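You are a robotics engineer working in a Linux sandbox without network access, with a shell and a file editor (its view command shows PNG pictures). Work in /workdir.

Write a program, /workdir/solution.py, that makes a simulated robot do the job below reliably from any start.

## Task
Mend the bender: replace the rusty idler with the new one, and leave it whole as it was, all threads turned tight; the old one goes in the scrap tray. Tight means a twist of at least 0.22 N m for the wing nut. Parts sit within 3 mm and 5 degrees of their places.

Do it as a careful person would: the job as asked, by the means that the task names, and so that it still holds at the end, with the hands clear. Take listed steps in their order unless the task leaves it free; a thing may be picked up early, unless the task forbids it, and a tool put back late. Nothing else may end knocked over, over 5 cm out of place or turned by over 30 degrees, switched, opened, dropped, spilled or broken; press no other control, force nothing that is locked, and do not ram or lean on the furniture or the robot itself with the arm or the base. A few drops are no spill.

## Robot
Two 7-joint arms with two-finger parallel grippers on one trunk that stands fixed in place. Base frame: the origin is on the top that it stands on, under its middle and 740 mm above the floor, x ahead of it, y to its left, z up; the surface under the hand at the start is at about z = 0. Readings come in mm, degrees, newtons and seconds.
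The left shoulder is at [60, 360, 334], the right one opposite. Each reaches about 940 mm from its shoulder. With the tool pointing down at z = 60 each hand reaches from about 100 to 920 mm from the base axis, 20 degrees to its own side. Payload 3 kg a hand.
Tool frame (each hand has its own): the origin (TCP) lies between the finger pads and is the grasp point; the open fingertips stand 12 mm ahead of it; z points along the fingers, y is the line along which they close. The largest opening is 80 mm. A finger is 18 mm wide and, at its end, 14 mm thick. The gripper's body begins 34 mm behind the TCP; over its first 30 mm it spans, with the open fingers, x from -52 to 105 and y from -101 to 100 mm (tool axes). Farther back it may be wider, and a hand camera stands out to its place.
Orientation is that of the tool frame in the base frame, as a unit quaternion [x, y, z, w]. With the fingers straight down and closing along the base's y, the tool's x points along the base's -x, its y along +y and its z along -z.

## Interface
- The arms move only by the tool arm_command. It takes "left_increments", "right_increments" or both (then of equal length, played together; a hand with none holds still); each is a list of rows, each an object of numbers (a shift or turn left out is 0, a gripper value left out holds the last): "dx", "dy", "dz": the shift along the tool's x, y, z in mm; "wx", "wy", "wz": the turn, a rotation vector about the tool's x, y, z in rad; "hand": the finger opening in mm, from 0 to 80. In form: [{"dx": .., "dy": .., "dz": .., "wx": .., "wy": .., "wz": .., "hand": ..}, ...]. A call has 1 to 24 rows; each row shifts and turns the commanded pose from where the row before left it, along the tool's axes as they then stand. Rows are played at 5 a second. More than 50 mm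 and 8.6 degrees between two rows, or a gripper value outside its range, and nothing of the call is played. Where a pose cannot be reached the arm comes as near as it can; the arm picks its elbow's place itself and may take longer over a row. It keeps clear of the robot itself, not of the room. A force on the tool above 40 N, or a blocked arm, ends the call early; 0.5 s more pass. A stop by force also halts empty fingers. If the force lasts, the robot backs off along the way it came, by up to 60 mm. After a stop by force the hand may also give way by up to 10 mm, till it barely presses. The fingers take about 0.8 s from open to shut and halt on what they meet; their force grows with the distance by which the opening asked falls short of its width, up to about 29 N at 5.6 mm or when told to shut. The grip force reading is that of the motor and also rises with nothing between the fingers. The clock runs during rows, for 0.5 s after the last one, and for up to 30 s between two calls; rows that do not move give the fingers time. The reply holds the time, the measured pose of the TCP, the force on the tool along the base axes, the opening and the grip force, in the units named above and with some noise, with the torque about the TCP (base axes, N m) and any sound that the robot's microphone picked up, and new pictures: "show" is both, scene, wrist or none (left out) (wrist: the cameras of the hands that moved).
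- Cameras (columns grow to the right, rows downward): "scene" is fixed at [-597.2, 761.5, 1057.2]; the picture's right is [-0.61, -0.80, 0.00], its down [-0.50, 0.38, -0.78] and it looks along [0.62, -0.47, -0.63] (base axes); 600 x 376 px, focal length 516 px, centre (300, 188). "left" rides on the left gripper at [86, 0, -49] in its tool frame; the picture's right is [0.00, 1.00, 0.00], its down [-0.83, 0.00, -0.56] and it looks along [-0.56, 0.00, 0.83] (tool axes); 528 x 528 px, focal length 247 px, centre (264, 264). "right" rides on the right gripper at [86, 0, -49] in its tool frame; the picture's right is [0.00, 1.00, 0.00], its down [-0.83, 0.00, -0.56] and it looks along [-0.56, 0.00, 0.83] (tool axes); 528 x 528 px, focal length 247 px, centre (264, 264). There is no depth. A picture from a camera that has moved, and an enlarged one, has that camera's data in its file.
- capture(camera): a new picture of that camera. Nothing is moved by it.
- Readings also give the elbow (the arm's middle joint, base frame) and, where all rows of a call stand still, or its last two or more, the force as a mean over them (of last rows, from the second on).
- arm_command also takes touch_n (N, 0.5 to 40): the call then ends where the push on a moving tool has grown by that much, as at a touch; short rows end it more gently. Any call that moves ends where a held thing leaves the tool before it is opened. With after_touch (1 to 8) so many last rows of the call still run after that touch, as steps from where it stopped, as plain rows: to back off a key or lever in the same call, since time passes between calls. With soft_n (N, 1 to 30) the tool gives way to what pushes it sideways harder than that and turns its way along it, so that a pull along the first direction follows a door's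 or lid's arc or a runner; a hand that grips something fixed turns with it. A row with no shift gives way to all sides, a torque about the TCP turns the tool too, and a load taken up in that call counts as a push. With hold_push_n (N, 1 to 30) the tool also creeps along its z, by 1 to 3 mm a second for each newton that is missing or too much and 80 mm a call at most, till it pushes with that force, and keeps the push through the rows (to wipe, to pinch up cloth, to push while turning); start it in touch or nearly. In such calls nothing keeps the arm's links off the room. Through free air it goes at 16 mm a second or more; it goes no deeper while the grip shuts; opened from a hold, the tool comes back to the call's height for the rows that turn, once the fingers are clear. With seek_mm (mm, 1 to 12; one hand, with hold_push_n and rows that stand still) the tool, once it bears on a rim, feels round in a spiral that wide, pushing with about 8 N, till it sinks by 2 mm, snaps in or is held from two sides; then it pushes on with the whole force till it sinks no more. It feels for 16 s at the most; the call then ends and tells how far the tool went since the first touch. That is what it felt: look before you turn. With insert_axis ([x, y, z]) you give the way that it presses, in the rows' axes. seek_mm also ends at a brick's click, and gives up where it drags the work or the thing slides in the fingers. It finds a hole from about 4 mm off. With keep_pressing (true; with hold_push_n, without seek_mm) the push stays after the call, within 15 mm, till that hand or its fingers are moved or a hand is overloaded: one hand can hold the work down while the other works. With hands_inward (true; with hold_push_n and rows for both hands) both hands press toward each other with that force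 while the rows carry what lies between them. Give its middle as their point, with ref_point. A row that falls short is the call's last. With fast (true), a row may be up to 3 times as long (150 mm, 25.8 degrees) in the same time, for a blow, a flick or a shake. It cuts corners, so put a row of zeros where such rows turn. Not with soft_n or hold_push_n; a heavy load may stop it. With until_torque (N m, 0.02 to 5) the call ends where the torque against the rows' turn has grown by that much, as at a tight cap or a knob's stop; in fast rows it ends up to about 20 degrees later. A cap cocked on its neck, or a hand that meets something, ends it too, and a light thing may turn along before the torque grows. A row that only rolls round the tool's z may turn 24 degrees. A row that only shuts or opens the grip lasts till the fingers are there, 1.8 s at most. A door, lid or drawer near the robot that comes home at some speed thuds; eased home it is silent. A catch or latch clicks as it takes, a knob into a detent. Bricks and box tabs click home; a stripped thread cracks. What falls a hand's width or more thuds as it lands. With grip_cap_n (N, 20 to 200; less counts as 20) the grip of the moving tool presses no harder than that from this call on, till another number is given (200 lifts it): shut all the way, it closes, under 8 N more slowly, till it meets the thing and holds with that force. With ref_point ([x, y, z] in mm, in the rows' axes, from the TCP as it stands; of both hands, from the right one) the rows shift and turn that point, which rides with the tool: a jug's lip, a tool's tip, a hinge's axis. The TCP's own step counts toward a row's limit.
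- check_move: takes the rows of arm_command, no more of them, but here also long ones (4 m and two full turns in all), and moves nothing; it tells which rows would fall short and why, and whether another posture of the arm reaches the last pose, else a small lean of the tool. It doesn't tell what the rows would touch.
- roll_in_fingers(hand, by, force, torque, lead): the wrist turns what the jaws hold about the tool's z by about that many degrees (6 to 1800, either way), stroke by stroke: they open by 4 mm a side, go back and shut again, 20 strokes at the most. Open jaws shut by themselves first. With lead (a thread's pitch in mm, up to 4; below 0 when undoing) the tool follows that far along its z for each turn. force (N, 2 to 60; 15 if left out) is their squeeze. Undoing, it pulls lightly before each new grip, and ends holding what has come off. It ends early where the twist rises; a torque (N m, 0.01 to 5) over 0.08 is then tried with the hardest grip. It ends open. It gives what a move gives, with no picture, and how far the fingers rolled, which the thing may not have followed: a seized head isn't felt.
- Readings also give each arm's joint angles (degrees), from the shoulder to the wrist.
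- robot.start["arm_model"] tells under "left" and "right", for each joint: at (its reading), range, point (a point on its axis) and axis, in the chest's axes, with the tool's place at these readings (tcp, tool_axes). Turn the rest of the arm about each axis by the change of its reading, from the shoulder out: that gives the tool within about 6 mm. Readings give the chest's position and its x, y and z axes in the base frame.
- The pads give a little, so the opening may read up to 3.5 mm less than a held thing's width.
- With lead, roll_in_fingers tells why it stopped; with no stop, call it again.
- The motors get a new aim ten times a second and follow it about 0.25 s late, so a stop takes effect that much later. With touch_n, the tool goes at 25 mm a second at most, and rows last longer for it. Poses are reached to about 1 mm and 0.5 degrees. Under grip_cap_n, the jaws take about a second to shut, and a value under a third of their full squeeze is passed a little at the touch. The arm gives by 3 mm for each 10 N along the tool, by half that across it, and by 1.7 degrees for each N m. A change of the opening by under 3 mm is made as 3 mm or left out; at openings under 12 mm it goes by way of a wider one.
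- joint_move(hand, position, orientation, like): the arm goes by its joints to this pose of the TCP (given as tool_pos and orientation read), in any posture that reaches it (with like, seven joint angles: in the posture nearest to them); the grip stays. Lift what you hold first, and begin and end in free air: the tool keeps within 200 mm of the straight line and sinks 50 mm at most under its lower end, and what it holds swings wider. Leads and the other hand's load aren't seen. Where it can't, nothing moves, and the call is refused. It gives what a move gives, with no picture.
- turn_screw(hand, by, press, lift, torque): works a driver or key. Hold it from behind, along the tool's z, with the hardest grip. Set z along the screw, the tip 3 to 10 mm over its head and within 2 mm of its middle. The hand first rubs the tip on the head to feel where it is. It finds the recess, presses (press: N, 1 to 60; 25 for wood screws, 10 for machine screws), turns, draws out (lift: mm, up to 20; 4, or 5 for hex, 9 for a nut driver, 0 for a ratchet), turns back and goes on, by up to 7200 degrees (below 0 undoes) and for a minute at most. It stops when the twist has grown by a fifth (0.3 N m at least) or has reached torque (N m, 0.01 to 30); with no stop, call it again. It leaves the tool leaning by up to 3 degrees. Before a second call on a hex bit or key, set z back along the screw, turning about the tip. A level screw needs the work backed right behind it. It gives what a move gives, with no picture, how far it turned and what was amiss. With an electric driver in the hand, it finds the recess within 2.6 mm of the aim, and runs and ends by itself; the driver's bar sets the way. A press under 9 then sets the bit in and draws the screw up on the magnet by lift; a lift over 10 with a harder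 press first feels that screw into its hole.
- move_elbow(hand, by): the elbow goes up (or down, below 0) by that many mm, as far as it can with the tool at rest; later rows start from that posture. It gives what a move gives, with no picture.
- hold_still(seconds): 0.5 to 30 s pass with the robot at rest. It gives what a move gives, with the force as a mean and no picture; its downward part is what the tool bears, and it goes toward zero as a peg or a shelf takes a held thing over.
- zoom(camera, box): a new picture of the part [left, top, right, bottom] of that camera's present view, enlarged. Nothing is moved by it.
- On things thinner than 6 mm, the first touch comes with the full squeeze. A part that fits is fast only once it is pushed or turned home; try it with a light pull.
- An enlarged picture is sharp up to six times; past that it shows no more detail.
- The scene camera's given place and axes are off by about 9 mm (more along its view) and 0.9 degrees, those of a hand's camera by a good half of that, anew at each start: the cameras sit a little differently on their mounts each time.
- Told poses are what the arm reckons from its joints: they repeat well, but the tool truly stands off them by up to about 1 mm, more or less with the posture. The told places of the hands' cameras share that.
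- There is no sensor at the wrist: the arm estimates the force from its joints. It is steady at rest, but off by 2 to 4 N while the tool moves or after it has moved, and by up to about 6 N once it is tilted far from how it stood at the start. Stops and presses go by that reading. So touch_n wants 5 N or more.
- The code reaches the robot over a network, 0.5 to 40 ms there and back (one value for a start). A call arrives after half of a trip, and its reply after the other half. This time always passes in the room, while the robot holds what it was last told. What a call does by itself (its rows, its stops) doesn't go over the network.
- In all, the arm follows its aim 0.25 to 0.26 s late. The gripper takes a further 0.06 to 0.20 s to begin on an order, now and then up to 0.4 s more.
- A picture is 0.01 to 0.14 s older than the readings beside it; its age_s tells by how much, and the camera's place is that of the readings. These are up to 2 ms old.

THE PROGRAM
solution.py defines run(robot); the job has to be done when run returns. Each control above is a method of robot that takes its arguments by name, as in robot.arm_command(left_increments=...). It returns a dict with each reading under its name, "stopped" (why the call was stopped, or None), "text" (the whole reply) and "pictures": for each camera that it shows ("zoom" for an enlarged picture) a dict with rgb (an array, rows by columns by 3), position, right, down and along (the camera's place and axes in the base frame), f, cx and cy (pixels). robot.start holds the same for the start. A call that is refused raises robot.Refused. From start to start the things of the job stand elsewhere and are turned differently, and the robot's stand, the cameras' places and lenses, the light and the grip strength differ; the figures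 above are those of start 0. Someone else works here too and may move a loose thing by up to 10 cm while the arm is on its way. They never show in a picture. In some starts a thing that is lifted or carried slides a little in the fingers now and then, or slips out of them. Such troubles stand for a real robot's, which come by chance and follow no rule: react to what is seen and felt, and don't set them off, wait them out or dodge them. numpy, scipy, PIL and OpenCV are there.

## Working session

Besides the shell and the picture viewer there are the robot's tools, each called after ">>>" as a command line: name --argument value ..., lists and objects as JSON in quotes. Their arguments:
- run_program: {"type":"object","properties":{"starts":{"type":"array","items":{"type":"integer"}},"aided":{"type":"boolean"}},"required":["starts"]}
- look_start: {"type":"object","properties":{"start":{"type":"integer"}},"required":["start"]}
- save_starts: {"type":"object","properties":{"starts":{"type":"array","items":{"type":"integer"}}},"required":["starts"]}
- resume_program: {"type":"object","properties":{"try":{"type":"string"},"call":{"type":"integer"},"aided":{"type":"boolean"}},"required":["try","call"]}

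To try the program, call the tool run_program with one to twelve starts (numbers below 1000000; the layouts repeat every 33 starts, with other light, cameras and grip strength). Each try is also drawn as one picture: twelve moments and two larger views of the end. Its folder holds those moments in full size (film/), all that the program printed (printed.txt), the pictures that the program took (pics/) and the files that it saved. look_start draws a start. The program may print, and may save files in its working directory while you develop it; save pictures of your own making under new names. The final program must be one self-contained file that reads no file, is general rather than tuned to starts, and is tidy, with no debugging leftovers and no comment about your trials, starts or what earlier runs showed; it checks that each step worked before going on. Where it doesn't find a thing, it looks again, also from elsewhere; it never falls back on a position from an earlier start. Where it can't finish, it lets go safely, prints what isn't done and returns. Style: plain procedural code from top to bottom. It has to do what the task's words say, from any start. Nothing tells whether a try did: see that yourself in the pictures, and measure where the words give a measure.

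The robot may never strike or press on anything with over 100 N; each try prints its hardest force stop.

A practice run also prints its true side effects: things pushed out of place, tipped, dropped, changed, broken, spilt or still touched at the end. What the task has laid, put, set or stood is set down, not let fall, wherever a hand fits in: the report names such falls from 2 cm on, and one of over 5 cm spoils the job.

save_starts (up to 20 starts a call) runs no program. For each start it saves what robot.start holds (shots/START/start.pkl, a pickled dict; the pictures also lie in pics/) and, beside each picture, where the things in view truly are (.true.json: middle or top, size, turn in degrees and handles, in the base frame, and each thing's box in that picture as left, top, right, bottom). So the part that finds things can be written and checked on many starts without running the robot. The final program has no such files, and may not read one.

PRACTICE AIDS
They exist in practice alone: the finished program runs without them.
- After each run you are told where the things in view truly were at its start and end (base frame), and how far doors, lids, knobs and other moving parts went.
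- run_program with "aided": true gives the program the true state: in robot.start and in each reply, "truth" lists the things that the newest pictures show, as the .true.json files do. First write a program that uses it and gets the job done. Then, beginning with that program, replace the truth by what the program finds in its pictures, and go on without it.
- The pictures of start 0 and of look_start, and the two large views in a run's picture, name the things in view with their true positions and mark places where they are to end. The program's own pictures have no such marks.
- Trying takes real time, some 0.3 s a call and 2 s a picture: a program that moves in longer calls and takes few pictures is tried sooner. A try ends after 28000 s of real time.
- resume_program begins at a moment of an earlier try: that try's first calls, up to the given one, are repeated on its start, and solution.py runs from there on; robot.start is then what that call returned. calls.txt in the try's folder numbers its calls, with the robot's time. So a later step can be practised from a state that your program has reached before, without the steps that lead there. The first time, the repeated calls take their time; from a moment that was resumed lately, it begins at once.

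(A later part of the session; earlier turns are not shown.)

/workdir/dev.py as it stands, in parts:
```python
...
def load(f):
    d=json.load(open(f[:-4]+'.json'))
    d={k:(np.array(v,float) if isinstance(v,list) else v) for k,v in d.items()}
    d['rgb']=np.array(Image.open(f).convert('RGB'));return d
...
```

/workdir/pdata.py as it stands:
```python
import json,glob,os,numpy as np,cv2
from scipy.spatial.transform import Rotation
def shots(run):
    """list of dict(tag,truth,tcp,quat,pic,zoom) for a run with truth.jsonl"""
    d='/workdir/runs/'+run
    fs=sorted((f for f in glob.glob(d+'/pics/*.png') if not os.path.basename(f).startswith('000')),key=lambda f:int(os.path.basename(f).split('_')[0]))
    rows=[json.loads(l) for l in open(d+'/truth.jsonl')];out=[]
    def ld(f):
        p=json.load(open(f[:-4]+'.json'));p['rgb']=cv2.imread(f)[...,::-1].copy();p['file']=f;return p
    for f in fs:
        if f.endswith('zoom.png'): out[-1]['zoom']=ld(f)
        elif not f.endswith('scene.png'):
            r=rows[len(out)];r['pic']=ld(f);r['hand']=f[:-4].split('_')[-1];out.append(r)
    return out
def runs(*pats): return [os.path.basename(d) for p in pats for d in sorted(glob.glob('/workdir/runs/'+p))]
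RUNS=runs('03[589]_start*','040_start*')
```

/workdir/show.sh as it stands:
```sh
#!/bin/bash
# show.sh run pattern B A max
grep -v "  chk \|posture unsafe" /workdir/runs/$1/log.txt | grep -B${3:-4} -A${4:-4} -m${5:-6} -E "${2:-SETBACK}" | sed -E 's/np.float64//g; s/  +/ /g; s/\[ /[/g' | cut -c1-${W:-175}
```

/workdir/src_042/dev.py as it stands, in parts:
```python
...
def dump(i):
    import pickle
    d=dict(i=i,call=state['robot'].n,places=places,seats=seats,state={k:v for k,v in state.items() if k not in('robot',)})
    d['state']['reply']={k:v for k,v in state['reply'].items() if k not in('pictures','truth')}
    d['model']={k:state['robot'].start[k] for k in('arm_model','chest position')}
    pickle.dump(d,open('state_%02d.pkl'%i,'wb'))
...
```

>>> run_program --starts '[132,134,136,138,149,152,153,155,156,158,161,163]' --aided true

```text
start 132: the program ran to its end; ended at 1106 s after 843 calls; force stops 0; side effects: rr worn was dropped, not set down; rr yoke was dropped, not set down; rr idler1 was dropped, not set down; picture: runs/043_start132/film.png
truly, at the start (base frame, mm): idler middle [106.0, 192.0, 31.0], turned -90.0 degrees; top plate middle [122.0, 150.0, 57.0], turned -90.0 degrees; crank middle [175.0, 150.0, 100.0], turned 0.0 degrees; wing nut middle [120.0, 242.0, 65.0], turned -90.0 degrees; wing nut middle [120.0, 58.0, 65.0], turned -90.0 degrees; shaft cap middle [137.0, 150.0, 102.0], turned -90.0 degrees; rusty idler middle [106.0, 108.0, 31.0], turned -90.0 degrees; rolled hoop middle [460.0, -310.0, 10.0], turned -90.0 degrees; rolled hoop middle [440.0, -150.0, 10.0], turned -90.0 degrees; leaflet middle [429.0, 367.0, 133.0], turned -84.0 degrees
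truly, at the end (base frame, mm): idler middle [106.0, 192.0, 31.0], turned -90.0 degrees; idler middle [55.0, -88.0, 15.0], turned -128.0 degrees; drive roller middle [136.0, 150.0, 59.0], turned -90.0 degrees; top plate middle [144.0, -7.0, 34.0], turned -117.0 degrees; crank middle [351.0, 48.0, 12.0], turned 43.0 degrees; wing nut middle [307.0, -66.0, 8.0], turned 81.0 degrees; wing nut middle [281.0, 66.0, 8.0], turned -141.0 degrees; shaft cap middle [261.0, -154.0, 12.0], turned -164.0 degrees; scrap tray top [160.0, -170.0, 4.0], turned -90.0 degrees; scrap tray middle [160.0, -170.0, 15.0], turned -90.0 degrees; rolled hoop middle [440.0, -150.0, 10.0], turned -90.0 degrees

start 134: the program ran to its end; ended at 847 s after 595 calls; force stops 1, the hardest at 40 N; side effects: rr worn was dropped, not set down; rr crank was dropped, not set down; rr yoke was dropped, not set down; rr idler1 was dropped, not set down; picture: runs/043_start134/film.png
truly, at the start (base frame, mm): idler middle [156.0, 142.0, 31.0], turned -90.0 degrees; idler middle [218.0, 300.0, 15.0], turned -11.0 degrees; top plate middle [171.0, 100.0, 57.0], turned -90.0 degrees; crank middle [225.0, 100.0, 100.0], turned 0.0 degrees; wing nut middle [170.0, 192.0, 65.0], turned -90.0 degrees; wing nut middle [170.0, 8.0, 65.0], turned -90.0 degrees; shaft cap middle [187.0, 100.0, 102.0], turned -90.0 degrees; rusty idler middle [156.0, 58.0, 31.0], turned -90.0 degrees; scrap tray top [210.0, -220.0, 4.0], turned -90.0 degrees; leaflet middle [389.0, 169.0, 133.0], turned -90.0 degrees; rolled hoop middle [490.0, -200.0, 10.0], turned -90.0 degrees; rolled hoop middle [510.0, -360.0, 10.0], turned -90.0 degrees; scrap tray middle [210.0, -220.0, 15.0], turned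 -90.0 degrees
truly, at the end (base frame, mm): idler middle [156.0, 142.0, 31.0], turned -90.0 degrees; idler middle [287.0, -102.0, 20.0], turned 65.0 degrees; drive roller middle [186.0, 100.0, 59.0], turned -90.0 degrees; top plate middle [286.0, 99.0, 10.0], turned -93.0 degrees; crank middle [185.0, -82.0, 12.0], turned -72.0 degrees; wing nut middle [213.0, -77.0, 8.0], turned 33.0 degrees; wing nut middle [244.0, 82.0, 8.0], turned -93.0 degrees; shaft cap middle [199.0, -2.0, 26.0], turned 0.0 degrees; rusty idler middle [297.0, -146.0, 20.0], turned -6.0 degrees; scrap tray top [209.0, -238.0, 4.0], turned -95.0 degrees; rolled hoop middle [510.0, -360.0, 10.0], turned -90.0 degrees; scrap tray middle [209.0, -238.0, 15.0], turned -95.0 degrees; rolled hoop middle [490.0, -200.0, 10.0], turned -90.0 degrees

start 136: the program ran to its end; ended at 969 s after 685 calls; force stops 1, the hardest at 72 N; side effects: rr worn was dropped, not set down; rr yoke was dropped, not set down; rr crank was dropped, not set down; rr idler1 was dropped, not set down; picture: runs/043_start136/film.png
truly, at the start (base frame, mm): idler middle [156.0, 142.0, 31.0], turned -90.0 degrees; idler middle [324.0, 62.0, 15.0], turned 89.0 degrees; top plate middle [172.0, 100.0, 57.0], turned -90.0 degrees; crank middle [225.0, 100.0, 100.0], turned 0.0 degrees; wing nut middle [170.0, 192.0, 65.0], turned -90.0 degrees; wing nut middle [170.0, 8.0, 65.0], turned -90.0 degrees; shaft cap middle [187.0, 100.0, 102.0], turned -90.0 degrees; rusty idler middle [156.0, 58.0, 31.0], turned -90.0 degrees; scrap tray top [210.0, -220.0, 4.0], turned -90.0 degrees; leaflet middle [462.0, 357.0, 133.0], turned -88.0 degrees; rolled hoop middle [490.0, -200.0, 10.0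], turned -90.0 degrees; rolled hoop middle [510.0, -360.0, 10.0], turned -90.0 degrees
truly, at the end (base frame, mm): idler middle [156.0, 142.0, 31.0], turned -90.0 degrees; idler middle [209.0, -89.0, 15.0], turned -116.0 degrees; drive roller middle [186.0, 100.0, 59.0], turned -91.0 degrees; top plate middle [257.0, 76.0, 41.0], turned 22.0 degrees; crank middle [446.0, 149.0, 14.0], turned -148.0 degrees; wing nut middle [330.0, 2.0, 12.0], turned -172.0 degrees; wing nut middle [338.0, -122.0, 8.0], turned 91.0 degrees; shaft cap middle [199.0, 138.0, 26.0], turned -145.0 degrees; rusty idler middle [274.0, 145.0, 15.0], turned 61.0 degrees; leaflet middle [473.0, 358.0, 133.0], turned -87.0 degrees; scrap tray middle [212.0, -247.0, 15.0], turned -100.0 degrees; rolled hoop middle [490.0, -200.0, 10.0], turned -90.0 degrees
the far nut slipped out of the fingers
the fingers did not close on the far nut
the right hand did not get through: stopped in row 16 (right hand): the force on the tool passed its limit at 72 N (the readings are from after the stop); the commanded pose is now the measured one

start 138: the program ran to its end; ended at 3192 s after 1998 calls; force stops 0; side effects: none; picture: runs/043_start138/film.png
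truly, at the start (base frame, mm): idler middle [156.0, 142.0, 31.0], turned -90.0 degrees; idler middle [283.0, 94.0, 15.0], turned 53.0 degrees; top plate middle [172.0, 100.0, 57.0], turned -90.0 degrees; crank middle [225.0, 100.0, 100.0], turned 0.0 degrees; wing nut middle [170.0, 192.0, 65.0], turned -90.0 degrees; wing nut middle [170.0, 8.0, 65.0], turned -90.0 degrees; shaft cap middle [187.0, 100.0, 102.0], turned -90.0 degrees; rusty idler middle [156.0, 58.0, 31.0], turned -90.0 degrees; scrap tray top [210.0, -220.0, 4.0], turned -90.0 degrees; leaflet middle [473.0, 189.0, 133.0], turned -95.0 degrees; rolled hoop middle [490.0, -200.0, 10.0], turned -90.0 degrees; rolled hoop middle [510.0, -360.0, 10.0], turned -90.0 degrees; scrap tray middle [210.0, -220.0, 15.0], turned -90.0 degrees
truly, at the end (base frame, mm): idler middle [156.0, 142.0, 31.0], turned -90.0 degrees; idler middle [283.0, 94.0, 15.0], turned 53.0 degrees; drive roller middle [186.0, 100.0, 59.0], turned -90.0 degrees; top plate middle [172.0, 100.0, 57.0], turned -90.0 degrees; crank middle [406.0, -257.0, 30.0], turned 90.0 degrees; wing nut middle [300.0, -15.0, 12.0], turned -148.0 degrees; shaft cap middle [254.0, -59.0, 10.0], turned -83.0 degrees; rusty idler middle [156.0, 58.0, 31.0], turned -90.0 degrees; scrap tray top [210.0, -220.0, 4.0], turned -90.0 degrees; scrap tray middle [210.0, -220.0, 15.0], turned -90.0 degrees
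the far nut slipped out of the fingers
the far nut is not to be seen
the far nut is not to be seen
the far nut is not to be seen
the far nut is not to be seen
the far nut is not to be seen
the far nut is not to be seen
the far nut is not to be seen
the far nut is not to be seen
the far nut is not to be seen
Not done: undo the far wing nut

start 149: the program ran to its end; ended at 901 s after 629 calls; force stops 1, the hardest at 52 N; side effects: rr worn was dropped, not set down; rr idler1 was dropped, not set down; rr crank was dropped, not set down; rr yoke was dropped, not set down; picture: runs/043_start149/film.png
truly, at the start (base frame, mm): idler middle [156.0, 42.0, 31.0], turned -90.0 degrees; top plate middle [172.0, 0.0, 57.0], turned -90.0 degrees; crank middle [225.0, 0.0, 100.0], turned 0.0 degrees; wing nut middle [170.0, -92.0, 65.0], turned -90.0 degrees; shaft cap middle [187.0, 0.0, 102.0], turned -90.0 degrees; rusty idler middle [156.0, -42.0, 31.0], turned -90.0 degrees; scrap tray top [210.0, -320.0, 4.0], turned -90.0 degrees; rolled hoop middle [490.0, -300.0, 10.0], turned -90.0 degrees; rolled hoop middle [510.0, -460.0, 10.0], turned -90.0 degrees; leaflet middle [458.0, 242.0, 133.0], turned -105.0 degrees
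truly, at the end (base frame, mm):

start 152: the program ran to its end; ended at 484 s after 258 calls; force stops 0; side effects: none; picture: runs/043_start152/film.png
truly, at the start (base frame, mm): idler middle [76.0, 181.0, 15.0], turned -148.0 degrees; drive roller middle [186.0, 0.0, 59.0], turned -90.0 degrees; top plate middle [172.0, 0.0, 57.0], turned -90.0 degrees; crank middle [225.0, 0.0, 100.0], turned 0.0 degrees; wing nut middle [170.0, 92.0, 65.0], turned -90.0 degrees; wing nut middle [170.0, -92.0, 65.0], turned -90.0 degrees; shaft cap middle [187.0, 0.0, 102.0], turned -90.0 degrees; rusty idler middle [156.0, -42.0, 31.0], turned -90.0 degrees; rolled hoop middle [490.0, -300.0, 10.0], turned -90.0 degrees; rolled hoop middle [510.0, -460.0, 10.0], turned -90.0 degrees; leaflet middle [425.0, 280.0, 133.0], turned -111.0 degrees
truly, at the end (base frame, mm): idler middle [156.0, 42.0, 31.0], turned -90.0 degrees; idler middle [76.0, 181.0, 15.0], turned -148.0 degrees; drive roller middle [186.0, 0.0, 59.0], turned -90.0 degrees; top plate middle [172.0, 0.0, 57.0], turned -90.0 degrees; crank middle [510.0, -119.0, 30.0], turned 0.0 degrees; wing nut middle [170.0, 92.0, 65.0], turned -90.0 degrees; wing nut middle [67.0, -24.0, 8.0], turned -102.0 degrees; shaft cap middle [405.0, -226.0, 10.0], turned -175.0 degrees; rusty idler middle [156.0, -42.0, 31.0], turned -90.0 degrees; leaflet middle [425.0, 280.0, 133.0], turned -111.0 degrees
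the near nut slipped out of the fingers
no grip reaches the fallen near nut
no grip reaches the fallen near nut
no grip reaches the fallen near nut
no grip reaches the fallen near nut
no grip reaches the fallen near nut
no grip reaches the fallen near nut
no grip reaches the fallen near nut
no grip reaches the fallen near nut
no grip reaches the fallen near nut
Not done: undo the near wing nut

start 153: the program ran to its end; ended at 943 s after 642 calls; force stops 2, the hardest at 114 N; side effects: rr worn was dropped, not set down; rr yoke was dropped, not set down; rr idler1 was dropped, not set down; picture: runs/043_start153/film.png
truly, at the start (base frame, mm): idler middle [156.0, 142.0, 31.0], turned -90.0 degrees; idler middle [301.0, 240.0, 15.0], turned 29.0 degrees; top plate middle [171.0, 100.0, 57.0], turned -90.0 degrees; crank middle [225.0, 100.0, 100.0], turned 0.0 degrees; wing nut middle [170.0, 192.0, 65.0], turned -90.0 degrees; wing nut middle [170.0, 8.0, 65.0], turned -90.0 degrees; shaft cap middle [187.0, 100.0, 102.0], turned -90.0 degrees; rusty idler middle [156.0, 58.0, 31.0], turned -90.0 degrees; scrap tray top [210.0, -220.0, 4.0], turned -90.0 degrees; leaflet middle [475.0, 349.0, 133.0], turned -96.0 degrees; rolled hoop middle [490.0, -200.0, 10.0], turned -90.0 degrees; rolled hoop middle [510.0, -360.0, 10.0], turned -90.0 degrees
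truly, at the end (base frame, mm): idler middle [156.0, 142.0, 31.0], turned -90.0 degrees; idler middle [587.0, 101.0, 20.0], turned -164.0 degrees; drive roller middle [186.0, 100.0, 59.0], turned -90.0 degrees; top plate middle [258.0, 51.0, 40.0], turned -125.0 degrees; crank middle [422.0, -12.0, 12.0], turned -25.0 degrees; wing nut middle [382.0, 66.0, 8.0], turned -118.0 degrees; wing nut middle [306.0, 82.0, 8.0], turned 118.0 degrees; shaft cap middle [200.0, 163.0, 26.0], turned -137.0 degrees; rusty idler middle [255.0, 10.0, 20.0], turned -107.0 degrees; scrap tray top [210.0, -220.0, 4.0], turned -90.0 degrees; scrap tray middle [210.0, -220.0, 15.0], turned -90.0 degrees; leaflet middle [460.0, 360.0, 133.0], turned -99.0 degrees; rolled hoop middle [490.0, -200.0, 10.0], turned -90.0 degrees
the near nut slipped out of the fingers
the near nut slipped out of the fingers
the far nut slipped out of the fingers
the right hand did not get through: stopped in row 22 (right hand): the arm was blocked; the commanded pose is now the measured one
the right hand did not get through: stopped in row 3 (right hand): the arm was blocked (hand on something outside); the commanded pose is now the measured one
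the right hand did not get through: stopped in row 2 (right hand): the arm was blocked (hand on something outside); the commanded pose is now the measured one
the right hand did not get through: stopped in row 2 (right hand): the arm was blocked (hand on something outside); the commanded pose is now the measured one
the right hand did not get through: stopped in row 20 (right hand): the force on the tool passed its limit at 114 N (the readings are from after the stop); the commanded pose is now the measured one
the right hand did not get through: stopped in row 3 (right hand): the force on the tool passed its limit at 42 N (the readings are from after the stop); the commanded pose is now the measured one

start 155: the program ran to its end; ended at 897 s after 782 calls; force stops 1, the hardest at 40 N; side effects: rr worn was dropped, not set down; rr idler1 was dropped, not set down; picture: runs/043_start155/film.png
truly, at the start (base frame, mm): idler middle [156.0, 42.0, 31.0], turned -90.0 degrees; idler middle [63.0, 205.0, 15.0], turned 94.0 degrees; top plate middle [172.0, 0.0, 57.0], turned -90.0 degrees; crank middle [225.0, 0.0, 100.0], turned 0.0 degrees; wing nut middle [170.0, 92.0, 65.0], turned -90.0 degrees; wing nut middle [170.0, -92.0, 65.0], turned -90.0 degrees; shaft cap middle [187.0, 0.0, 102.0], turned -90.0 degrees; rusty idler middle [156.0, -42.0, 31.0], turned -90.0 degrees; scrap tray top [210.0, -320.0, 4.0], turned -90.0 degrees; rolled hoop middle [490.0, -300.0, 10.0], turned -90.0 degrees; rolled hoop middle [510.0, -460.0, 10.0], turned -90.0 degrees; leaflet middle [459.0, 292.0, 133.0], turned -74.0 degrees; scrap tray middle [210.0, -320.0, 15.0], turned -90.0 degrees
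truly, at the end (base frame, mm): idler middle [156.0, 42.0, 31.0], turned -90.0 degrees; idler middle [255.0, -8.0, 20.0], turned 137.0 degrees; drive roller middle [186.0, 0.0, 59.0], turned -90.0 degrees; top plate middle [252.0, -107.0, 48.0], turned -69.0 degrees; crank middle [473.0, -14.0, 14.0], turned -140.0 degrees; wing nut middle [210.0, -29.0, 26.0], turned -113.0 degrees; wing nut middle [240.0, -31.0, 55.0], turned 43.0 degrees; shaft cap middle [124.0, -184.0, 10.0], turned 175.0 degrees; rusty idler middle [275.0, -206.0, 15.0], turned -47.0 degrees; scrap tray top [210.0, -345.0, 4.0], turned -99.0 degrees; scrap tray middle [210.0, -345.0, 15.0], turned -99.0 degrees; rolled hoop middle [490.0, -300.0, 10.0], turned -90.0 degrees

start 156: the program ran to its end; ended at 774 s after 622 calls; force stops 0; side effects: rr worn was dropped, not set down; picture: runs/043_start156/film.png
truly, at the start (base frame, mm): idler middle [156.0, 42.0, 31.0], turned -90.0 degrees; idler middle [41.0, 141.0, 15.0], turned 170.0 degrees; top plate middle [172.0, 0.0, 57.0], turned -90.0 degrees; crank middle [225.0, 0.0, 100.0], turned 0.0 degrees; wing nut middle [170.0, 92.0, 65.0], turned -90.0 degrees; wing nut middle [170.0, -92.0, 65.0], turned -90.0 degrees; shaft cap middle [187.0, 0.0, 102.0], turned -90.0 degrees; rusty idler middle [156.0, -42.0, 31.0], turned -90.0 degrees; scrap tray top [210.0, -320.0, 4.0], turned -90.0 degrees; rolled hoop middle [490.0, -300.0, 10.0], turned -90.0 degrees; rolled hoop middle [510.0, -460.0, 10.0], turned -90.0 degrees; leaflet middle [423.0, 274.0, 133.0], turned -82.0 degrees
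truly, at the end (base frame, mm): idler middle [156.0, 42.0, 31.0], turned -89.0 degrees; idler middle [248.0, 79.0, 22.0], turned 84.0 degrees; drive roller middle [186.0, 0.0, 59.0], turned -90.0 degrees; top plate middle [331.0, -149.0, 10.0], turned -90.0 degrees; crank middle [265.0, -15.0, 13.0], turned -120.0 degrees; wing nut middle [312.0, -194.0, 11.0], turned 120.0 degrees; wing nut middle [243.0, -175.0, 8.0], turned 162.0 degrees; shaft cap middle [144.0, -144.0, 12.0], turned 91.0 degrees; rusty idler middle [253.0, -223.0, 20.0], turned -8.0 degrees; rolled hoop middle [490.0, -300.0, 10.0], turned -90.0 degrees; scrap tray middle [211.0, -342.0, 15.0], turned -89.0 degrees; leaflet middle [423.0, 274.0, 133.0], turned -82.0 degrees

start 158: the program ran to its end; ended at 817 s after 975 calls; force stops 0; side effects: rr worn was dropped, not set down; rr idler1 was dropped, not set down; rr crank was dropped, not set down; picture: runs/043_start158/film.png
truly, at the start (base frame, mm): idler middle [250.0, 323.0, 15.0], turned -102.0 degrees; top plate middle [172.0, 100.0, 57.0], turned -90.0 degrees; crank middle [225.0, 100.0, 100.0], turned 0.0 degrees; wing nut middle [170.0, 192.0, 65.0], turned -90.0 degrees; wing nut middle [170.0, 8.0, 65.0], turned -90.0 degrees; shaft cap middle [187.0, 100.0, 102.0], turned -90.0 degrees; scrap tray top [210.0, -220.0, 4.0], turned -90.0 degrees; leaflet middle [487.0, 302.0, 133.0], turned -93.0 degrees; rolled hoop middle [490.0, -200.0, 10.0], turned -90.0 degrees
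truly, at the end (base frame, mm): idler middle [253.0, -120.0, 20.0], turned -142.0 degrees; drive roller middle [186.0, 100.0, 59.0], turned -90.0 degrees; top plate middle [273.0, -66.0, 37.0], turned -97.0 degrees; crank middle [359.0, 71.0, 30.0], turned -7.0 degrees; wing nut middle [168.0, -51.0, 8.0], turned -165.0 degrees; wing nut middle [196.0, 72.0, 26.0], turned 21.0 degrees; shaft cap middle [173.0, -168.0, 16.0], turned -10.0 degrees; rusty idler middle [273.0, 58.0, 20.0], turned -16.0 degrees; scrap tray top [210.0, -224.0, 4.0], turned -91.0 degrees; scrap tray middle [210.0, -224.0, 15.0], turned -91.0 degrees; rolled hoop middle [490.0, -200.0, 10.0], turned -90.0 degrees; rolled hoop middle [510.0, -360.0, 10.0], turned -90.0 degrees; leaflet middle [487.0, 302.0, 133.0], turned -93.0 degrees

start 161: the program ran to its end; ended at 796 s after 615 calls; force stops 0; side effects: rr idler1 on the floor; rr worn was dropped, not set down; rr yoke was dropped, not set down; rr crank was dropped, not set down; rr idler1 was dropped, not set down; picture: runs/043_start161/film.png
truly, at the start (base frame, mm): idler middle [156.0, 42.0, 31.0], turned -90.0 degrees; idler middle [98.0, 229.0, 15.0], turned 32.0 degrees; top plate middle [172.0, 0.0, 57.0], turned -90.0 degrees; crank middle [225.0, 0.0, 100.0], turned 0.0 degrees; wing nut middle [170.0, 92.0, 65.0], turned -90.0 degrees; wing nut middle [170.0, -92.0, 65.0], turned -90.0 degrees; shaft cap middle [187.0, 0.0, 102.0], turned -90.0 degrees; rusty idler middle [156.0, -42.0, 31.0], turned -90.0 degrees; scrap tray top [210.0, -320.0, 4.0], turned -90.0 degrees; leaflet middle [494.0, 139.0, 133.0], turned -93.0 degrees; rolled hoop middle [490.0, -300.0, 10.0], turned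 -90.0 degrees; rolled hoop middle [510.0, -460.0, 10.0], turned -90.0 degrees
truly, at the end (base frame, mm):

start 163: the program ran to its end; ended at 812 s after 550 calls; force stops 0; side effects: rr worn was dropped, not set down; rr idler1 was dropped, not set down; rr crank was dropped, not set down; picture: runs/043_start163/film.png
truly, at the start (base frame, mm): idler middle [156.0, 42.0, 31.0], turned -90.0 degrees; idler middle [125.0, 211.0, 15.0], turned 105.0 degrees; top plate middle [172.0, 0.0, 57.0], turned -90.0 degrees; crank middle [225.0, 0.0, 100.0], turned 0.0 degrees; wing nut middle [170.0, 92.0, 65.0], turned -90.0 degrees; wing nut middle [170.0, -92.0, 65.0], turned -90.0 degrees; shaft cap middle [187.0, 0.0, 102.0], turned -90.0 degrees; rusty idler middle [156.0, -42.0, 31.0], turned -90.0 degrees; scrap tray top [210.0, -320.0, 4.0], turned -90.0 degrees; leaflet middle [414.0, 116.0, 133.0], turned -84.0 degrees; rolled hoop middle [490.0, -300.0, 10.0], turned -90.0 degrees; rolled hoop middle [510.0, -460.0, 10.0], turned -90.0 degrees
truly, at the end (base frame, mm): idler middle [156.0, 42.0, 31.0], turned -90.0 degrees; idler middle [286.0, -290.0, 20.0], turned 87.0 degrees; drive roller middle [186.0, 0.0, 59.0], turned -90.0 degrees; top plate middle [257.0, -75.0, 18.0], turned -88.0 degrees; crank middle [322.0, -77.0, 13.0], turned 93.0 degrees; wing nut middle [328.0, -69.0, 9.0], turned 87.0 degrees; wing nut middle [244.0, 61.0, 10.0], turned 49.0 degrees; shaft cap middle [312.0, 34.0, 10.0], turned 117.0 degrees; rusty idler middle [308.0, -75.0, 24.0], turned 170.0 degrees; scrap tray top [210.0, -323.0, 4.0], turned -90.0 degrees; leaflet middle [417.0, 118.0, 133.0], turned -83.0 degrees; scrap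 tray middle [210.0, -323.0, 15.0], turned -90.0 degrees; rolled hoop middle [490.0, -300.0, 10.0], turned -90.0 degrees
```

```bash
cd /workdir; W=200 ./show.sh 043_start153 'did not get through' 3 1 6; echo; W=200 ./show.sh 043_start136 'did not get through|did not close' 3 1 3
```

```text
search far nut [308.7 -66.5 0. 2364.5 0. ] [286.4 -24.9 0. 313.6 0. ] 0.43 TRUE [([286, -25, 12], -46, [0, 24]), ([329, 0, 12], -88, [0, 24])]
grip right [286.4 -24.9 12. 148.6 0. ] [52, 12, 0, 0]
look far nut [286.4 -24.9 0. 313.6 0. ] [0.5 -0.2 0. -0.3 0. ] 0.69
SETBACK the fingers did not close on the far nut
 545 [286.8 -25. 11.6 148.8 -0.2] F 0.2 1.8 0.8 Tz -0.07 w 0.0 [25, 25, 22, 149, -46, 12, -58] 
```

```bash
cd /workdir && for s in 136 138 152 153; do echo "## $s"; W=170 ./show.sh 043_start$s 'slipped' 2 1 3;  W=170 ./show.sh 043_start$s 'search .* nut [\[(]' 0 0 4 | grep -v '^--'; done
```

```text
## 136
 pull 3.8 482 [170.8 191.5 76.5 185.3 0.1] F 1.3 2.1 0.5 Tz -0.18 w 15.6 [34, 36, 44, 122, -41, 38, -79] 
 lifted 484 [171.2 191.2 96.7 185.2 0.1] F 2.5 0.4 0.6 Tz -0.19 w 15.6 [32, 34, 46, 122, -39, 40, -80] 
SETBACK the far nut slipped out of the fingers
 489 [308.7 -66.5 138.8 113. -0.3] F 3.3 0.7 0.3 Tz -0.05 w 0.0 [2, -9, 50, 159, 16, 28, -75] STOP in row 11 (right hand): the held thing left the tool; the commanded pos
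search far nut [308.7 -66.5 0. 2364.5 0. ] [286.4 -24.9 0. 313.6 0. ] 0.43 TRUE [([286, -25, 12], -46, [0, 24]), ([329, 0, 12], -88, [0, 24])]
search far nut [286.8 -25.1 0. 313.3 0. ] [273.7 30.2 0. 136.5 0. ] 0.42 TRUE [([273, 30, 12], -44, [0, 24]), ([329, 0, 12], -88, [0, 24])]
## 138
stroke 100 60.9 477 [170.9 191.8 72.4 187.9 0.2] F -0.6 0.3 -0.2 Tz -0.05 w 15.6 [35, 36, 43, 122, -42, 38, -81] 
 pull 3.8 478 [170.5 191.6 76.2 187.9 0.2] F -0.2 0.0 -0.2 Tz -0.15 w 15.6 [34, 36, 43, 122, -41, 38, -82] 
SETBACK the far nut slipped out of the fingers
 480 [170.7 191.4 90.5 187.9 0.2] F 0.3 -0.8 -0.6 Tz -0.18 w 0.0 [33, 34, 45, 122, -40, 39, -83] STOP in row 7 (right hand): the held thing left the tool; the commanded p
search far nut [170.7 191.4 0. 2367.4 0. ] [130.4 246.1 0. 43.4 90. ] 0.26 TRUE [([138, 239, 10], 44, [-8, 27]), ([300, -15, 12], -148, [0, 24])]
search far nut (300, -100) [130.3 -13.9 12. -3.9 0. ] 0.19 TRUE [([138, 239, 10], 44, [-8, 27]), ([300, -15, 12], -148, [0, 24])]
search far nut (200, 400) [130.5 245.1 0. 47.7 90. ] 0.22 TRUE [([138, 239, 10], 44, [-8, 27]), ([300, -15, 12], -148, [0, 24])]
search far nut (50, 150) [128.5 245.2 0. 43.2 90. ] 0.22 TRUE [([138, 239, 10], 44, [-8, 27]), ([300, -15, 12], -148, [0, 24])]
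## 152
 pull 3.6 334 [168.4 -91.2 75.7 142.7 16.2] F 2.2 -0.4 0.8 Tz -0.17 w 15.9 [36, -4, 34, 169, -37, 23, -38] 
 lifted 337 [168.6 -91. 95.9 142.8 16.2] F 1.8 0.8 -1.7 Tz -0.23 w 15.9 [42, -10, 32, 171, -24, 25, -48] 
SETBACK the near nut slipped out of the fingers
 337 [162.9 -87.2 119.5 142.7 16.1] F 1.1 -0.9 -0.6 Tz -0.07 w 10.0 [48, -16, 30, 171, -14, 30, -54] 
search near nut [162.9 -87.2 0. 2322.5 0. ] [76.3 -26.6 0. 256.3 121. ] 0.31 TRUE [([170, 92, 65], -90, [53, 77]), ([67, -24, 8], -102, [-6, 21])]
## 153
 pull 3.7 261 [169.8 8.6 76.9 202.5 0.1] F 0.9 -0.5 -3.5 Tz -0.07 w 15.4 [-12, 34, 73, 153, -66, 36, -83] 
 lifted 264 [169.7 7.4 96.9 202.3 -0.1] F 1.0 1.1 -1.6 Tz -0.13 w 15.4 [-19, 33, 80, 154, -62, 38, -86] 
SETBACK the near nut slipped out of the fingers
 269 [292.9 -2.2 88.5 146.5 0. ] F -0.5 0.1 -1.3 Tz -0.05 w 0.0 [-18, 28, 67, 147, -52, 33, -53] STOP in row 9 (right hand): the held thing left the tool; the commanded p
--
took near nut 329 [270.2 -1.5 12.1 150.6 -0.2] F 1.8 -1.1 -2.3 Tz -0.02 w 15.4 [58, 22, 1, 151, -1, 7, -90] 
 lifted 332 [270.1 -1.2 32.7 150.5 0. ] F 0.5 -0.2 -2.0 Tz -0.14 w 15.4 [58, 18, 1, 152, -1, 10, -90] 
SETBACK the near nut slipped out of the fingers
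 336 [421. -14.5 56.9 89. -0. ] F 0.2 -0.5 -1.9 Tz -0.19 w 0.0 [57, 22, -12, 137, 12, 22, -54] STOP in row 10 (right hand): the held thing left the tool; the commanded po
--
 pull 3.7 595 [170.1 191.9 76.7 186. 0. ] F 1.3 -1.9 -2.6 Tz -0.04 w 15.7 [62, 27, 16, 124, -14, 31, -98] 
 lifted 598 [170.2 191.8 96.4 186. 0. ] F -0.6 -1.1 -3.0 Tz -0.05 w 15.7 [61, 24, 17, 124, -13, 33, -98] 
SETBACK the far nut slipped out of the fingers
 603 [238.6 -75.1 121.8 102.3 -0.4] F 0.3 -2.1 -1.8 Tz 0.0 w 0.0 [48, -10, 12, 168, 6, 22, -49] STOP in row 13 (right hand): the held thing left the tool; the commanded p
search near nut [292.9 -2.2 0. 2359.4 0. ] [269.4 -1.6 0. 151.1 0. ] 0.51 TRUE [([170, 192, 65], -90, [53, 77]), ([269, -1, 12], -29, [0, 24])]
search near nut [421. -14.5 0. 150.5 0. ] [421.1 -14.5 0. 272.4 0. ] 0.53 TRUE [([170, 192, 65], -90, [53, 77]), ([421, -14, 12], -88, [0, 24])]
search far nut [238.6 -75.1 0. 2365.5 0. ] [232. -56.1 0. 298.7 0. ] 0.45 TRUE [([232, -55, 12], -61, [0, 24]), ([420, -13, 12], -77, [0, 24])]
```

```bash
cd /workdir && for s in 153 136 149 134 155; do echo "## $s"; grep -n -i -E "stopped|blocked" runs/043_start$s/calls.txt | grep -v "changed by as much\|torque" | cut -c1-260 | head -8; done; head -12 runs/043_start153/calls.txt | cut -c1-200; grep -E "DROPPED|SETB|lost" runs/043_start153/log.txt | cut -c1-200
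```

```text
## 153
## 136
## 149
## 134
## 155
1 1.4 s arm_command
2 2.3 s arm_command
3 2.3 s check_move
4 5.5 s arm_command
5 8.6 s joint_move
6 8.6 s check_move
7 10.3 s arm_command
8 10.3 s capture
9 10.4 s check_move
10 13.2 s arm_command
11 13.2 s capture
12 22.1 s check_move
SETBACK the near nut slipped out of the fingers
SETBACK the near nut slipped out of the fingers
SETBACK the far nut slipped out of the fingers
DROPPED near nut [286.9 128.5 178.1 104.1  25. ] {'name': 'wing nut', 'centre': [302.0, 84.0, 8.0], 'size': [40.0, 17.0, 24.0], 'yaw': 112.0, 'tilt': 90, 'foot_top_z': [-4.0, 21.0]}
DROPPED far nut [349.2  82.1 221.4  85.3  10. ] {'name': 'wing nut', 'centre': [376.0, 46.0, 8.0], 'size': [40.0, 17.0, 24.0], 'yaw': -107.0, 'tilt': 90, 'foot_top_z': [-4.0, 21.0]}
SETBACK the crank slipped out of the fingers
DROPPED cap [195.2 155.2 181.   80.9   0. ] {'name': 'shaft cap', 'centre': [200.0, 163.0, 26.0], 'size': [26.0, 26.0, 19.0], 'yaw': -137.0, 'tilt': 81, 'foot_top_z': [10.0, 43.0]}
DROPPED new idler [181.6  42.  186.4 144.1  25. ] {'name': 'idler', 'centre': [577.0, 98.0, 20.0], 'size': [40.0, 40.0, 30.0], 'yaw': -164.0, 'tilt': 90, 'foot_top_z': [-7.0, 47.0]}
DROPPED rusty idler [278.2 118.9 135.  106.2  25. ] {'name': 'rusty idler', 'centre': [250.0, 9.0, 20.0], 'size': [40.0, 40.0, 30.0], 'yaw': -108.0, 'tilt': 90, 'foot_top_z': [-7.0, 47.0]}
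DROPPED plate [254.1  38.3 221.2  75.7   0. ] {'name': 'top plate', 'centre': [258.0, 51.0, 40.0], 'size': [216.0, 57.0, 20.0], 'yaw': -125.0, 'tilt': 16, 'foot_top_z': [0.0, 79.0]}
```

```bash
cd /workdir && python3 - <<'E'
from pdata import shots
import numpy as np
for run in ['043_start153','043_start136']:
    print(run)
    prev=None
    for s in shots(run):
        lf=[t['centre'][:2] for t in s['truth'] if t['name']=='leaflet']
        if s['time']>700 and s['tag']!='job' or (lf and lf!=prev and s['time']>100):
            print(round(s['time']),s['tag'],np.round(s['tcp']),lf,np.round(s['places']['leaflet'])[[0,1,3]])
        prev=lf or prev
E
ls runs/043_start153/film | head -20
```

```text
043_start153
723 data near nut [324.  79. 201.] [[475.0, 349.0]] [477. 349.  -6.]
726 data near nut [307. 106. 202.] [[475.0, 349.0]] [477. 349.  -6.]
730 data near nut [281.  90. 202.] [[475.0, 349.0]] [477. 349.  -6.]
760 data far nut [396.  36. 202.] [[475.0, 349.0]] [477. 349.  -6.]
763 data far nut [384.  67. 202.] [[475.0, 349.0]] [477. 349.  -6.]
767 data far nut [356.  54. 201.] [[475.0, 349.0]] [477. 349.  -6.]
814 data cap [222. 164. 201.] [[475.0, 349.0]] [477. 349.  -6.]
817 data cap [200. 185. 202.] [[475.0, 349.0]] [477. 349.  -6.]
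820 data cap [178. 163. 202.] [[475.0, 349.0]] [477. 349.  -6.]
851 data new idler [420. -30. 407.] [] [477. 349.  -6.]
858 data new idler [530.  77. 297.] [[475.0, 349.0]] [477. 349.  -6.]
867 data new idler [560. 110. 202.] [[460.0, 360.0]] [477. 349.  -6.]
898 data rusty idler [273.   4. 201.] [[460.0, 360.0]] [477. 349.  -6.]
901 data rusty idler [255.  31. 201.] [[460.0, 360.0]] [477. 349.  -6.]
905 data rusty idler [229.  14. 202.] [[460.0, 360.0]] [477. 349.  -6.]
936 data plate [280.  47. 202.] [[460.0, 360.0]] [477. 349.  -6.]
939 data plate [262.  72. 202.] [[460.0, 360.0]] [477. 349.  -6.]
942 data plate [236.  55. 202.] [[460.0, 360.0]] [477. 349.  -6.]
043_start136
700 data far nut [250. 177. 201.] [[462.0, 357.0]] [465. 358.   2.]
704 data far nut [226. 157. 202.] [[462.0, 357.0]] [465. 358.   2.]
764 data crank [456. 146. 202.] [[472.0, 357.0]] [465. 358.   2.]
770 data crank [443. 174. 267.] [[473.0, 358.0]] [465. 358.   2.]
773 data crank [415. 161. 202.] [[473.0, 358.0]] [465. 358.   2.]
797 data cap [221. 138. 202.] [[473.0, 358.0]] [465. 358.   2.]
800 data cap [199. 160. 201.] [[473.0, 358.0]] [465. 358.   2.]
804 data cap [177. 138. 202.] [[473.0, 358.0]] [465. 358.   2.]
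829 data new idler [319. -57. 202.] [] [465. 358.   2.]
832 data new idler [308. -28. 202.] [[473.0, 358.0]] [465. 358.   2.]
836 data new idler [279. -41. 202.] [] [465. 358.   2.]
862 data new idler [ 298. -141.  203.] [] [465. 358.   2.]
866 data new idler [ 287. -111.  202.] [] [465. 358.   2.]
869 data new idler [ 257. -119.  201.] [] [465. 358.   2.]
893 data new idler [230. -95. 201.] [] [465. 358.   2.]
896 data new idler [214. -67. 202.] [] [465. 358.   2.]
900 data new idler [188. -84. 202.] [] [465. 358.   2.]
926 data rusty idler [314. 106. 202.] [[473.0, 358.0]] [465. 358.   2.]
929 data rusty idler [296. 130. 202.] [[473.0, 358.0]] [465. 358.   2.]
932 data rusty idler [270. 114. 202.] [[473.0, 358.0]] [465. 358.   2.]
962 data plate [278.  73. 202.] [[473.0, 358.0]] [465. 358.   2.]
965 data plate [260.  98. 202.] [[473.0, 358.0]] [465. 358.   2.]
968 data plate [235.  79. 202.] [[473.0, 358.0]] [465. 358.   2.]
00_0s.png
01_54s.png
02_78s.png
03_113s.png
04_170s.png
05_213s.png
06_299s.png
07_383s.png
08_531s.png
09_736s.png
10_820s.png
11_943s.png
```

View /workdir/runs/043_start153/film.png

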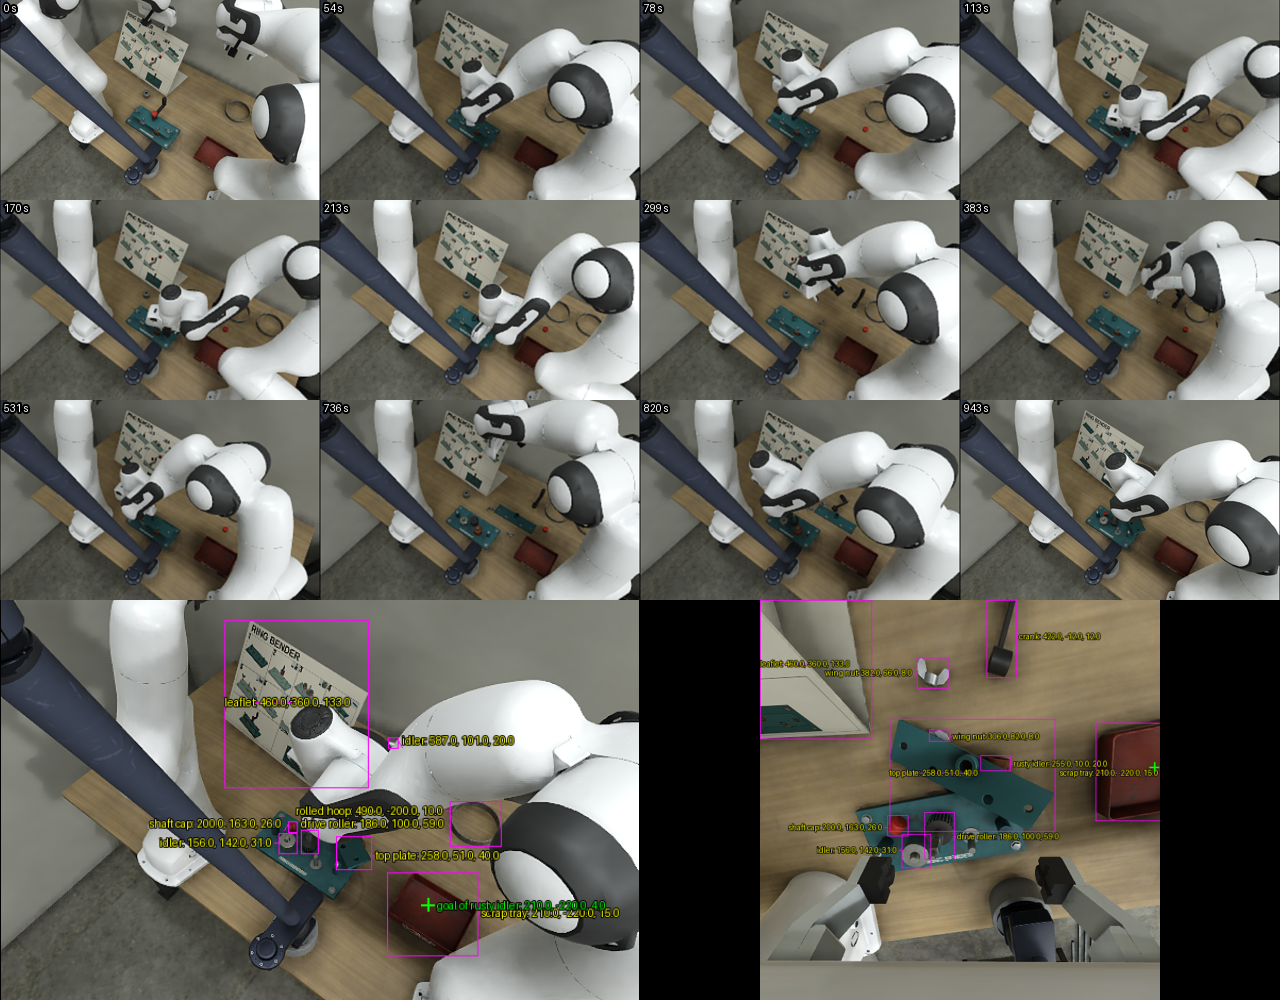

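```bash
cd /workdir && cat > ddata.py <<'E'
import numpy as np,cv2,pickle,os
from pdata import shots,runs
def cases():
    if os.path.exists('/tmp/cases.pkl'): return pickle.load(open('/tmp/cases.pkl','rb'))
    TN={'cap':'shaft cap','crank':'crank','plate':'top plate','near nut':'wing nut','far nut':'wing nut','new idler':'idler','rusty idler':'rusty idler'}
    out=[]
    for run in runs('043_start*'):
        S=shots(run);cur=None
        for s in S:
            if not s['tag'].startswith('data'): cur=None;last=s;continue
            name=s['tag'][5:]
            if cur is None: cur=dict(run=run,name=name,shots=[],first=S[0],drop=last);out.append(cur)
            cur['shots'].append(s)
    for c in out:
        z=c['shots'][-1]['zoom'];d=np.array(z['along'])+(z['rgb'].shape[1]/2-z['cx'])/z['f']*np.array(z['right'])+(z['rgb'].shape[0]/2-z['cy'])/z['f']*np.array(z['down']);d/=np.linalg.norm(d)
        ts=[t for s in c['shots'][::-1] for t in s['truth'] if t['name']==TN[c['name']]]
        c['true']=min(ts,key=lambda t:round(np.linalg.norm(np.cross(np.array(t['centre'])-z['position'],d))/10)) if ts else None
    out=[c for c in out if c['true']]
    pickle.dump(out,open('/tmp/cases.pkl','wb'));return out
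if __name__=='__main__':
    import sys
    C=cases();print(len(C),C[0]['shots'][0]['zoom']['rgb'].shape)
    sel=[c for c in C if sys.argv[1] in c['name']][:int(sys.argv[2])]
    print([(c['run'][-3:],c['true']['tilt'],c['true']['centre'][2]) for c in sel])
    ims=[cv2.resize(c['shots'][k%len(c['shots'])]['zoom']['rgb'],(160,160),interpolation=cv2.INTER_AREA) for c in sel for k in range(3)]
    ims+=[ims[0]*0]*(-len(ims)%9)
    cv2.imwrite('/tmp/m.png',np.vstack([np.hstack(ims[i:i+9]) for i in range(0,len(ims),9)])[...,::-1])
E
python3 ddata.py nut 21
```

```text
70 (528, 528, 3)
[('132', 0, 12.0), ('132', 90, 8.0), ('134', 90, 8.0), ('134', 90, 8.0), ('136', 90, 8.0), ('136', 0, 12.0), ('149', 90, 8.0), ('149', 0, 12.0), ('149', 0, 12.0), ('153', 90, 8.0), ('153', 90, 8.0), ('155', 90, 14.0), ('155', 0, 12.0), ('155', 0, 26.0), ('156', 90, 8.0), ('156', 169, 15.0), ('158', 0, 26.0), ('158', 90, 8.0), ('161', 103, 20.0), ('161', 119, 8.0), ('163', 152, 18.0)]
```

View /tmp/m.png

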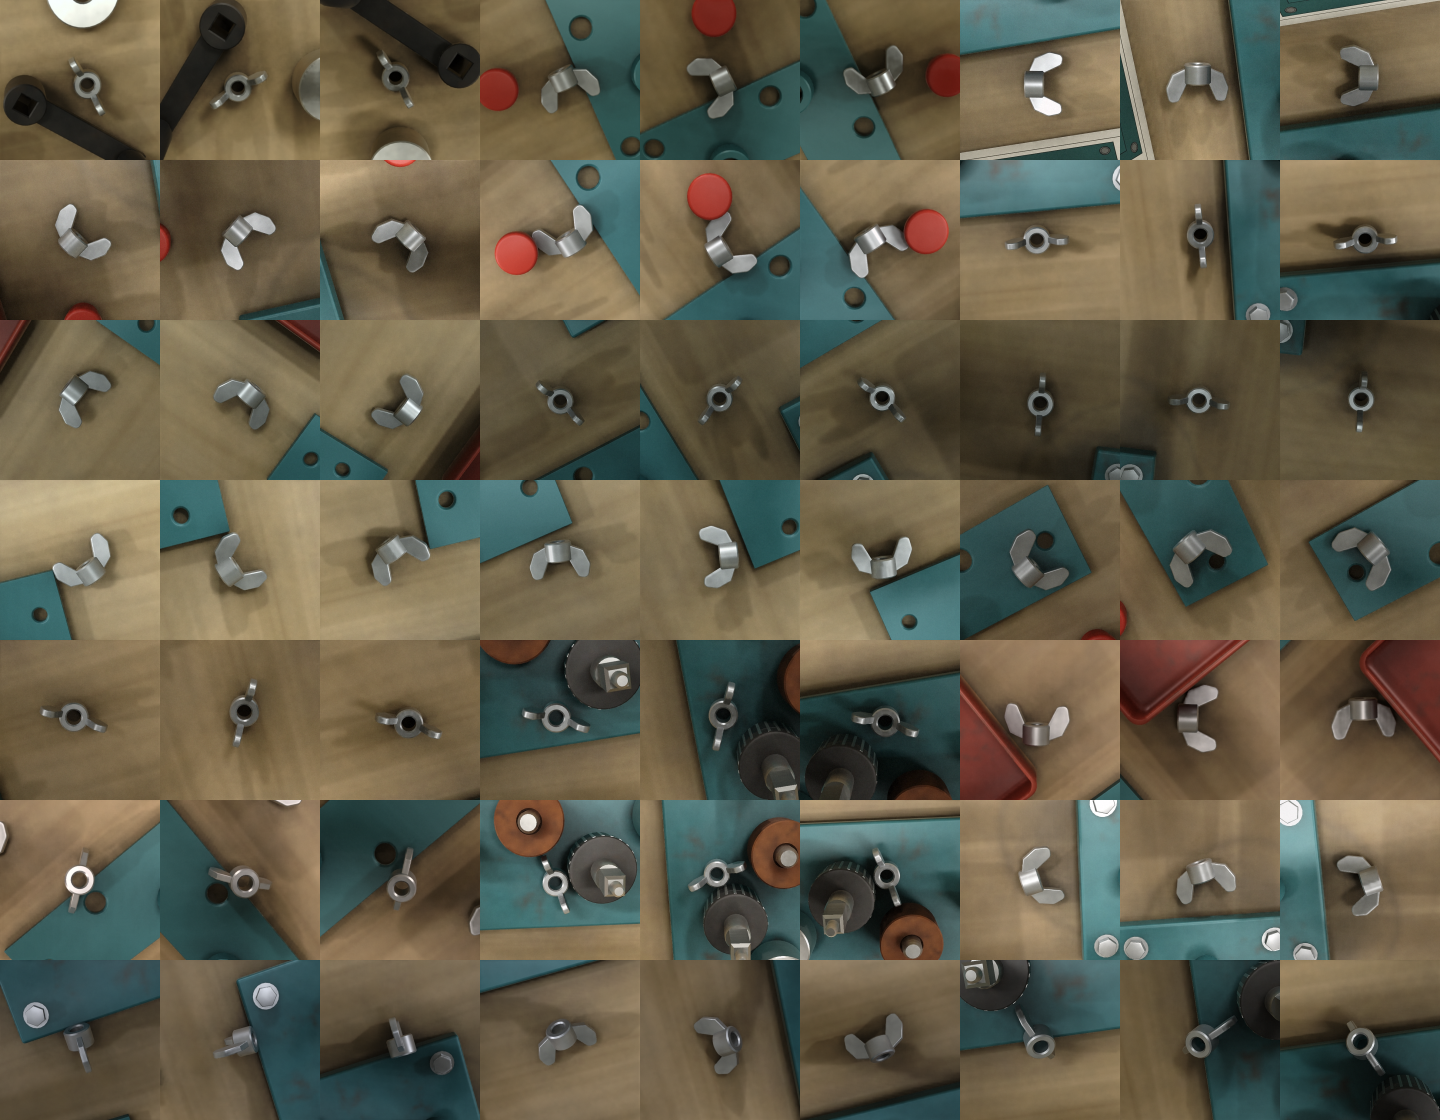

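```bash
cd /workdir && python3 - <<'E'
from ddata import *
C=cases()
sel=[c for c in C if 'new' in c['name']][:9]+[c for c in C if 'crank' in c['name']][:6]+[c for c in C if 'plate' in c['name']][:6]
print([(c['run'][-3:],c['true']['tilt'],c['true']['centre'][2]) for c in sel])
ims=[cv2.resize(c['shots'][k%len(c['shots'])]['zoom']['rgb'],(160,160),interpolation=cv2.INTER_AREA) for c in sel for k in range(3)]
cv2.imwrite('/tmp/m.png',np.vstack([np.hstack(ims[i:i+9]) for i in range(0,len(ims),9)])[...,::-1])
E
```

```text
[('132', 0, 21.0), ('132', 0, 15.0), ('134', 0, 15.0), ('134', 90, 20.0), ('136', 0, 21.0), ('136', 0, 15.0), ('136', 0, 15.0), ('153', 90, 20.0), ('155', 90, 20.0), ('134', 88, 12.0), ('136', 90, 14.0), ('149', 94, 13.0), ('155', 149, 14.0), ('156', 105, 13.0), ('158', 19, 31.0), ('132', 0, 10.0), ('132', 4, 34.0), ('134', 0, 10.0), ('136', 38, 41.0), ('153', 16, 40.0), ('155', 8, 48.0)]
```

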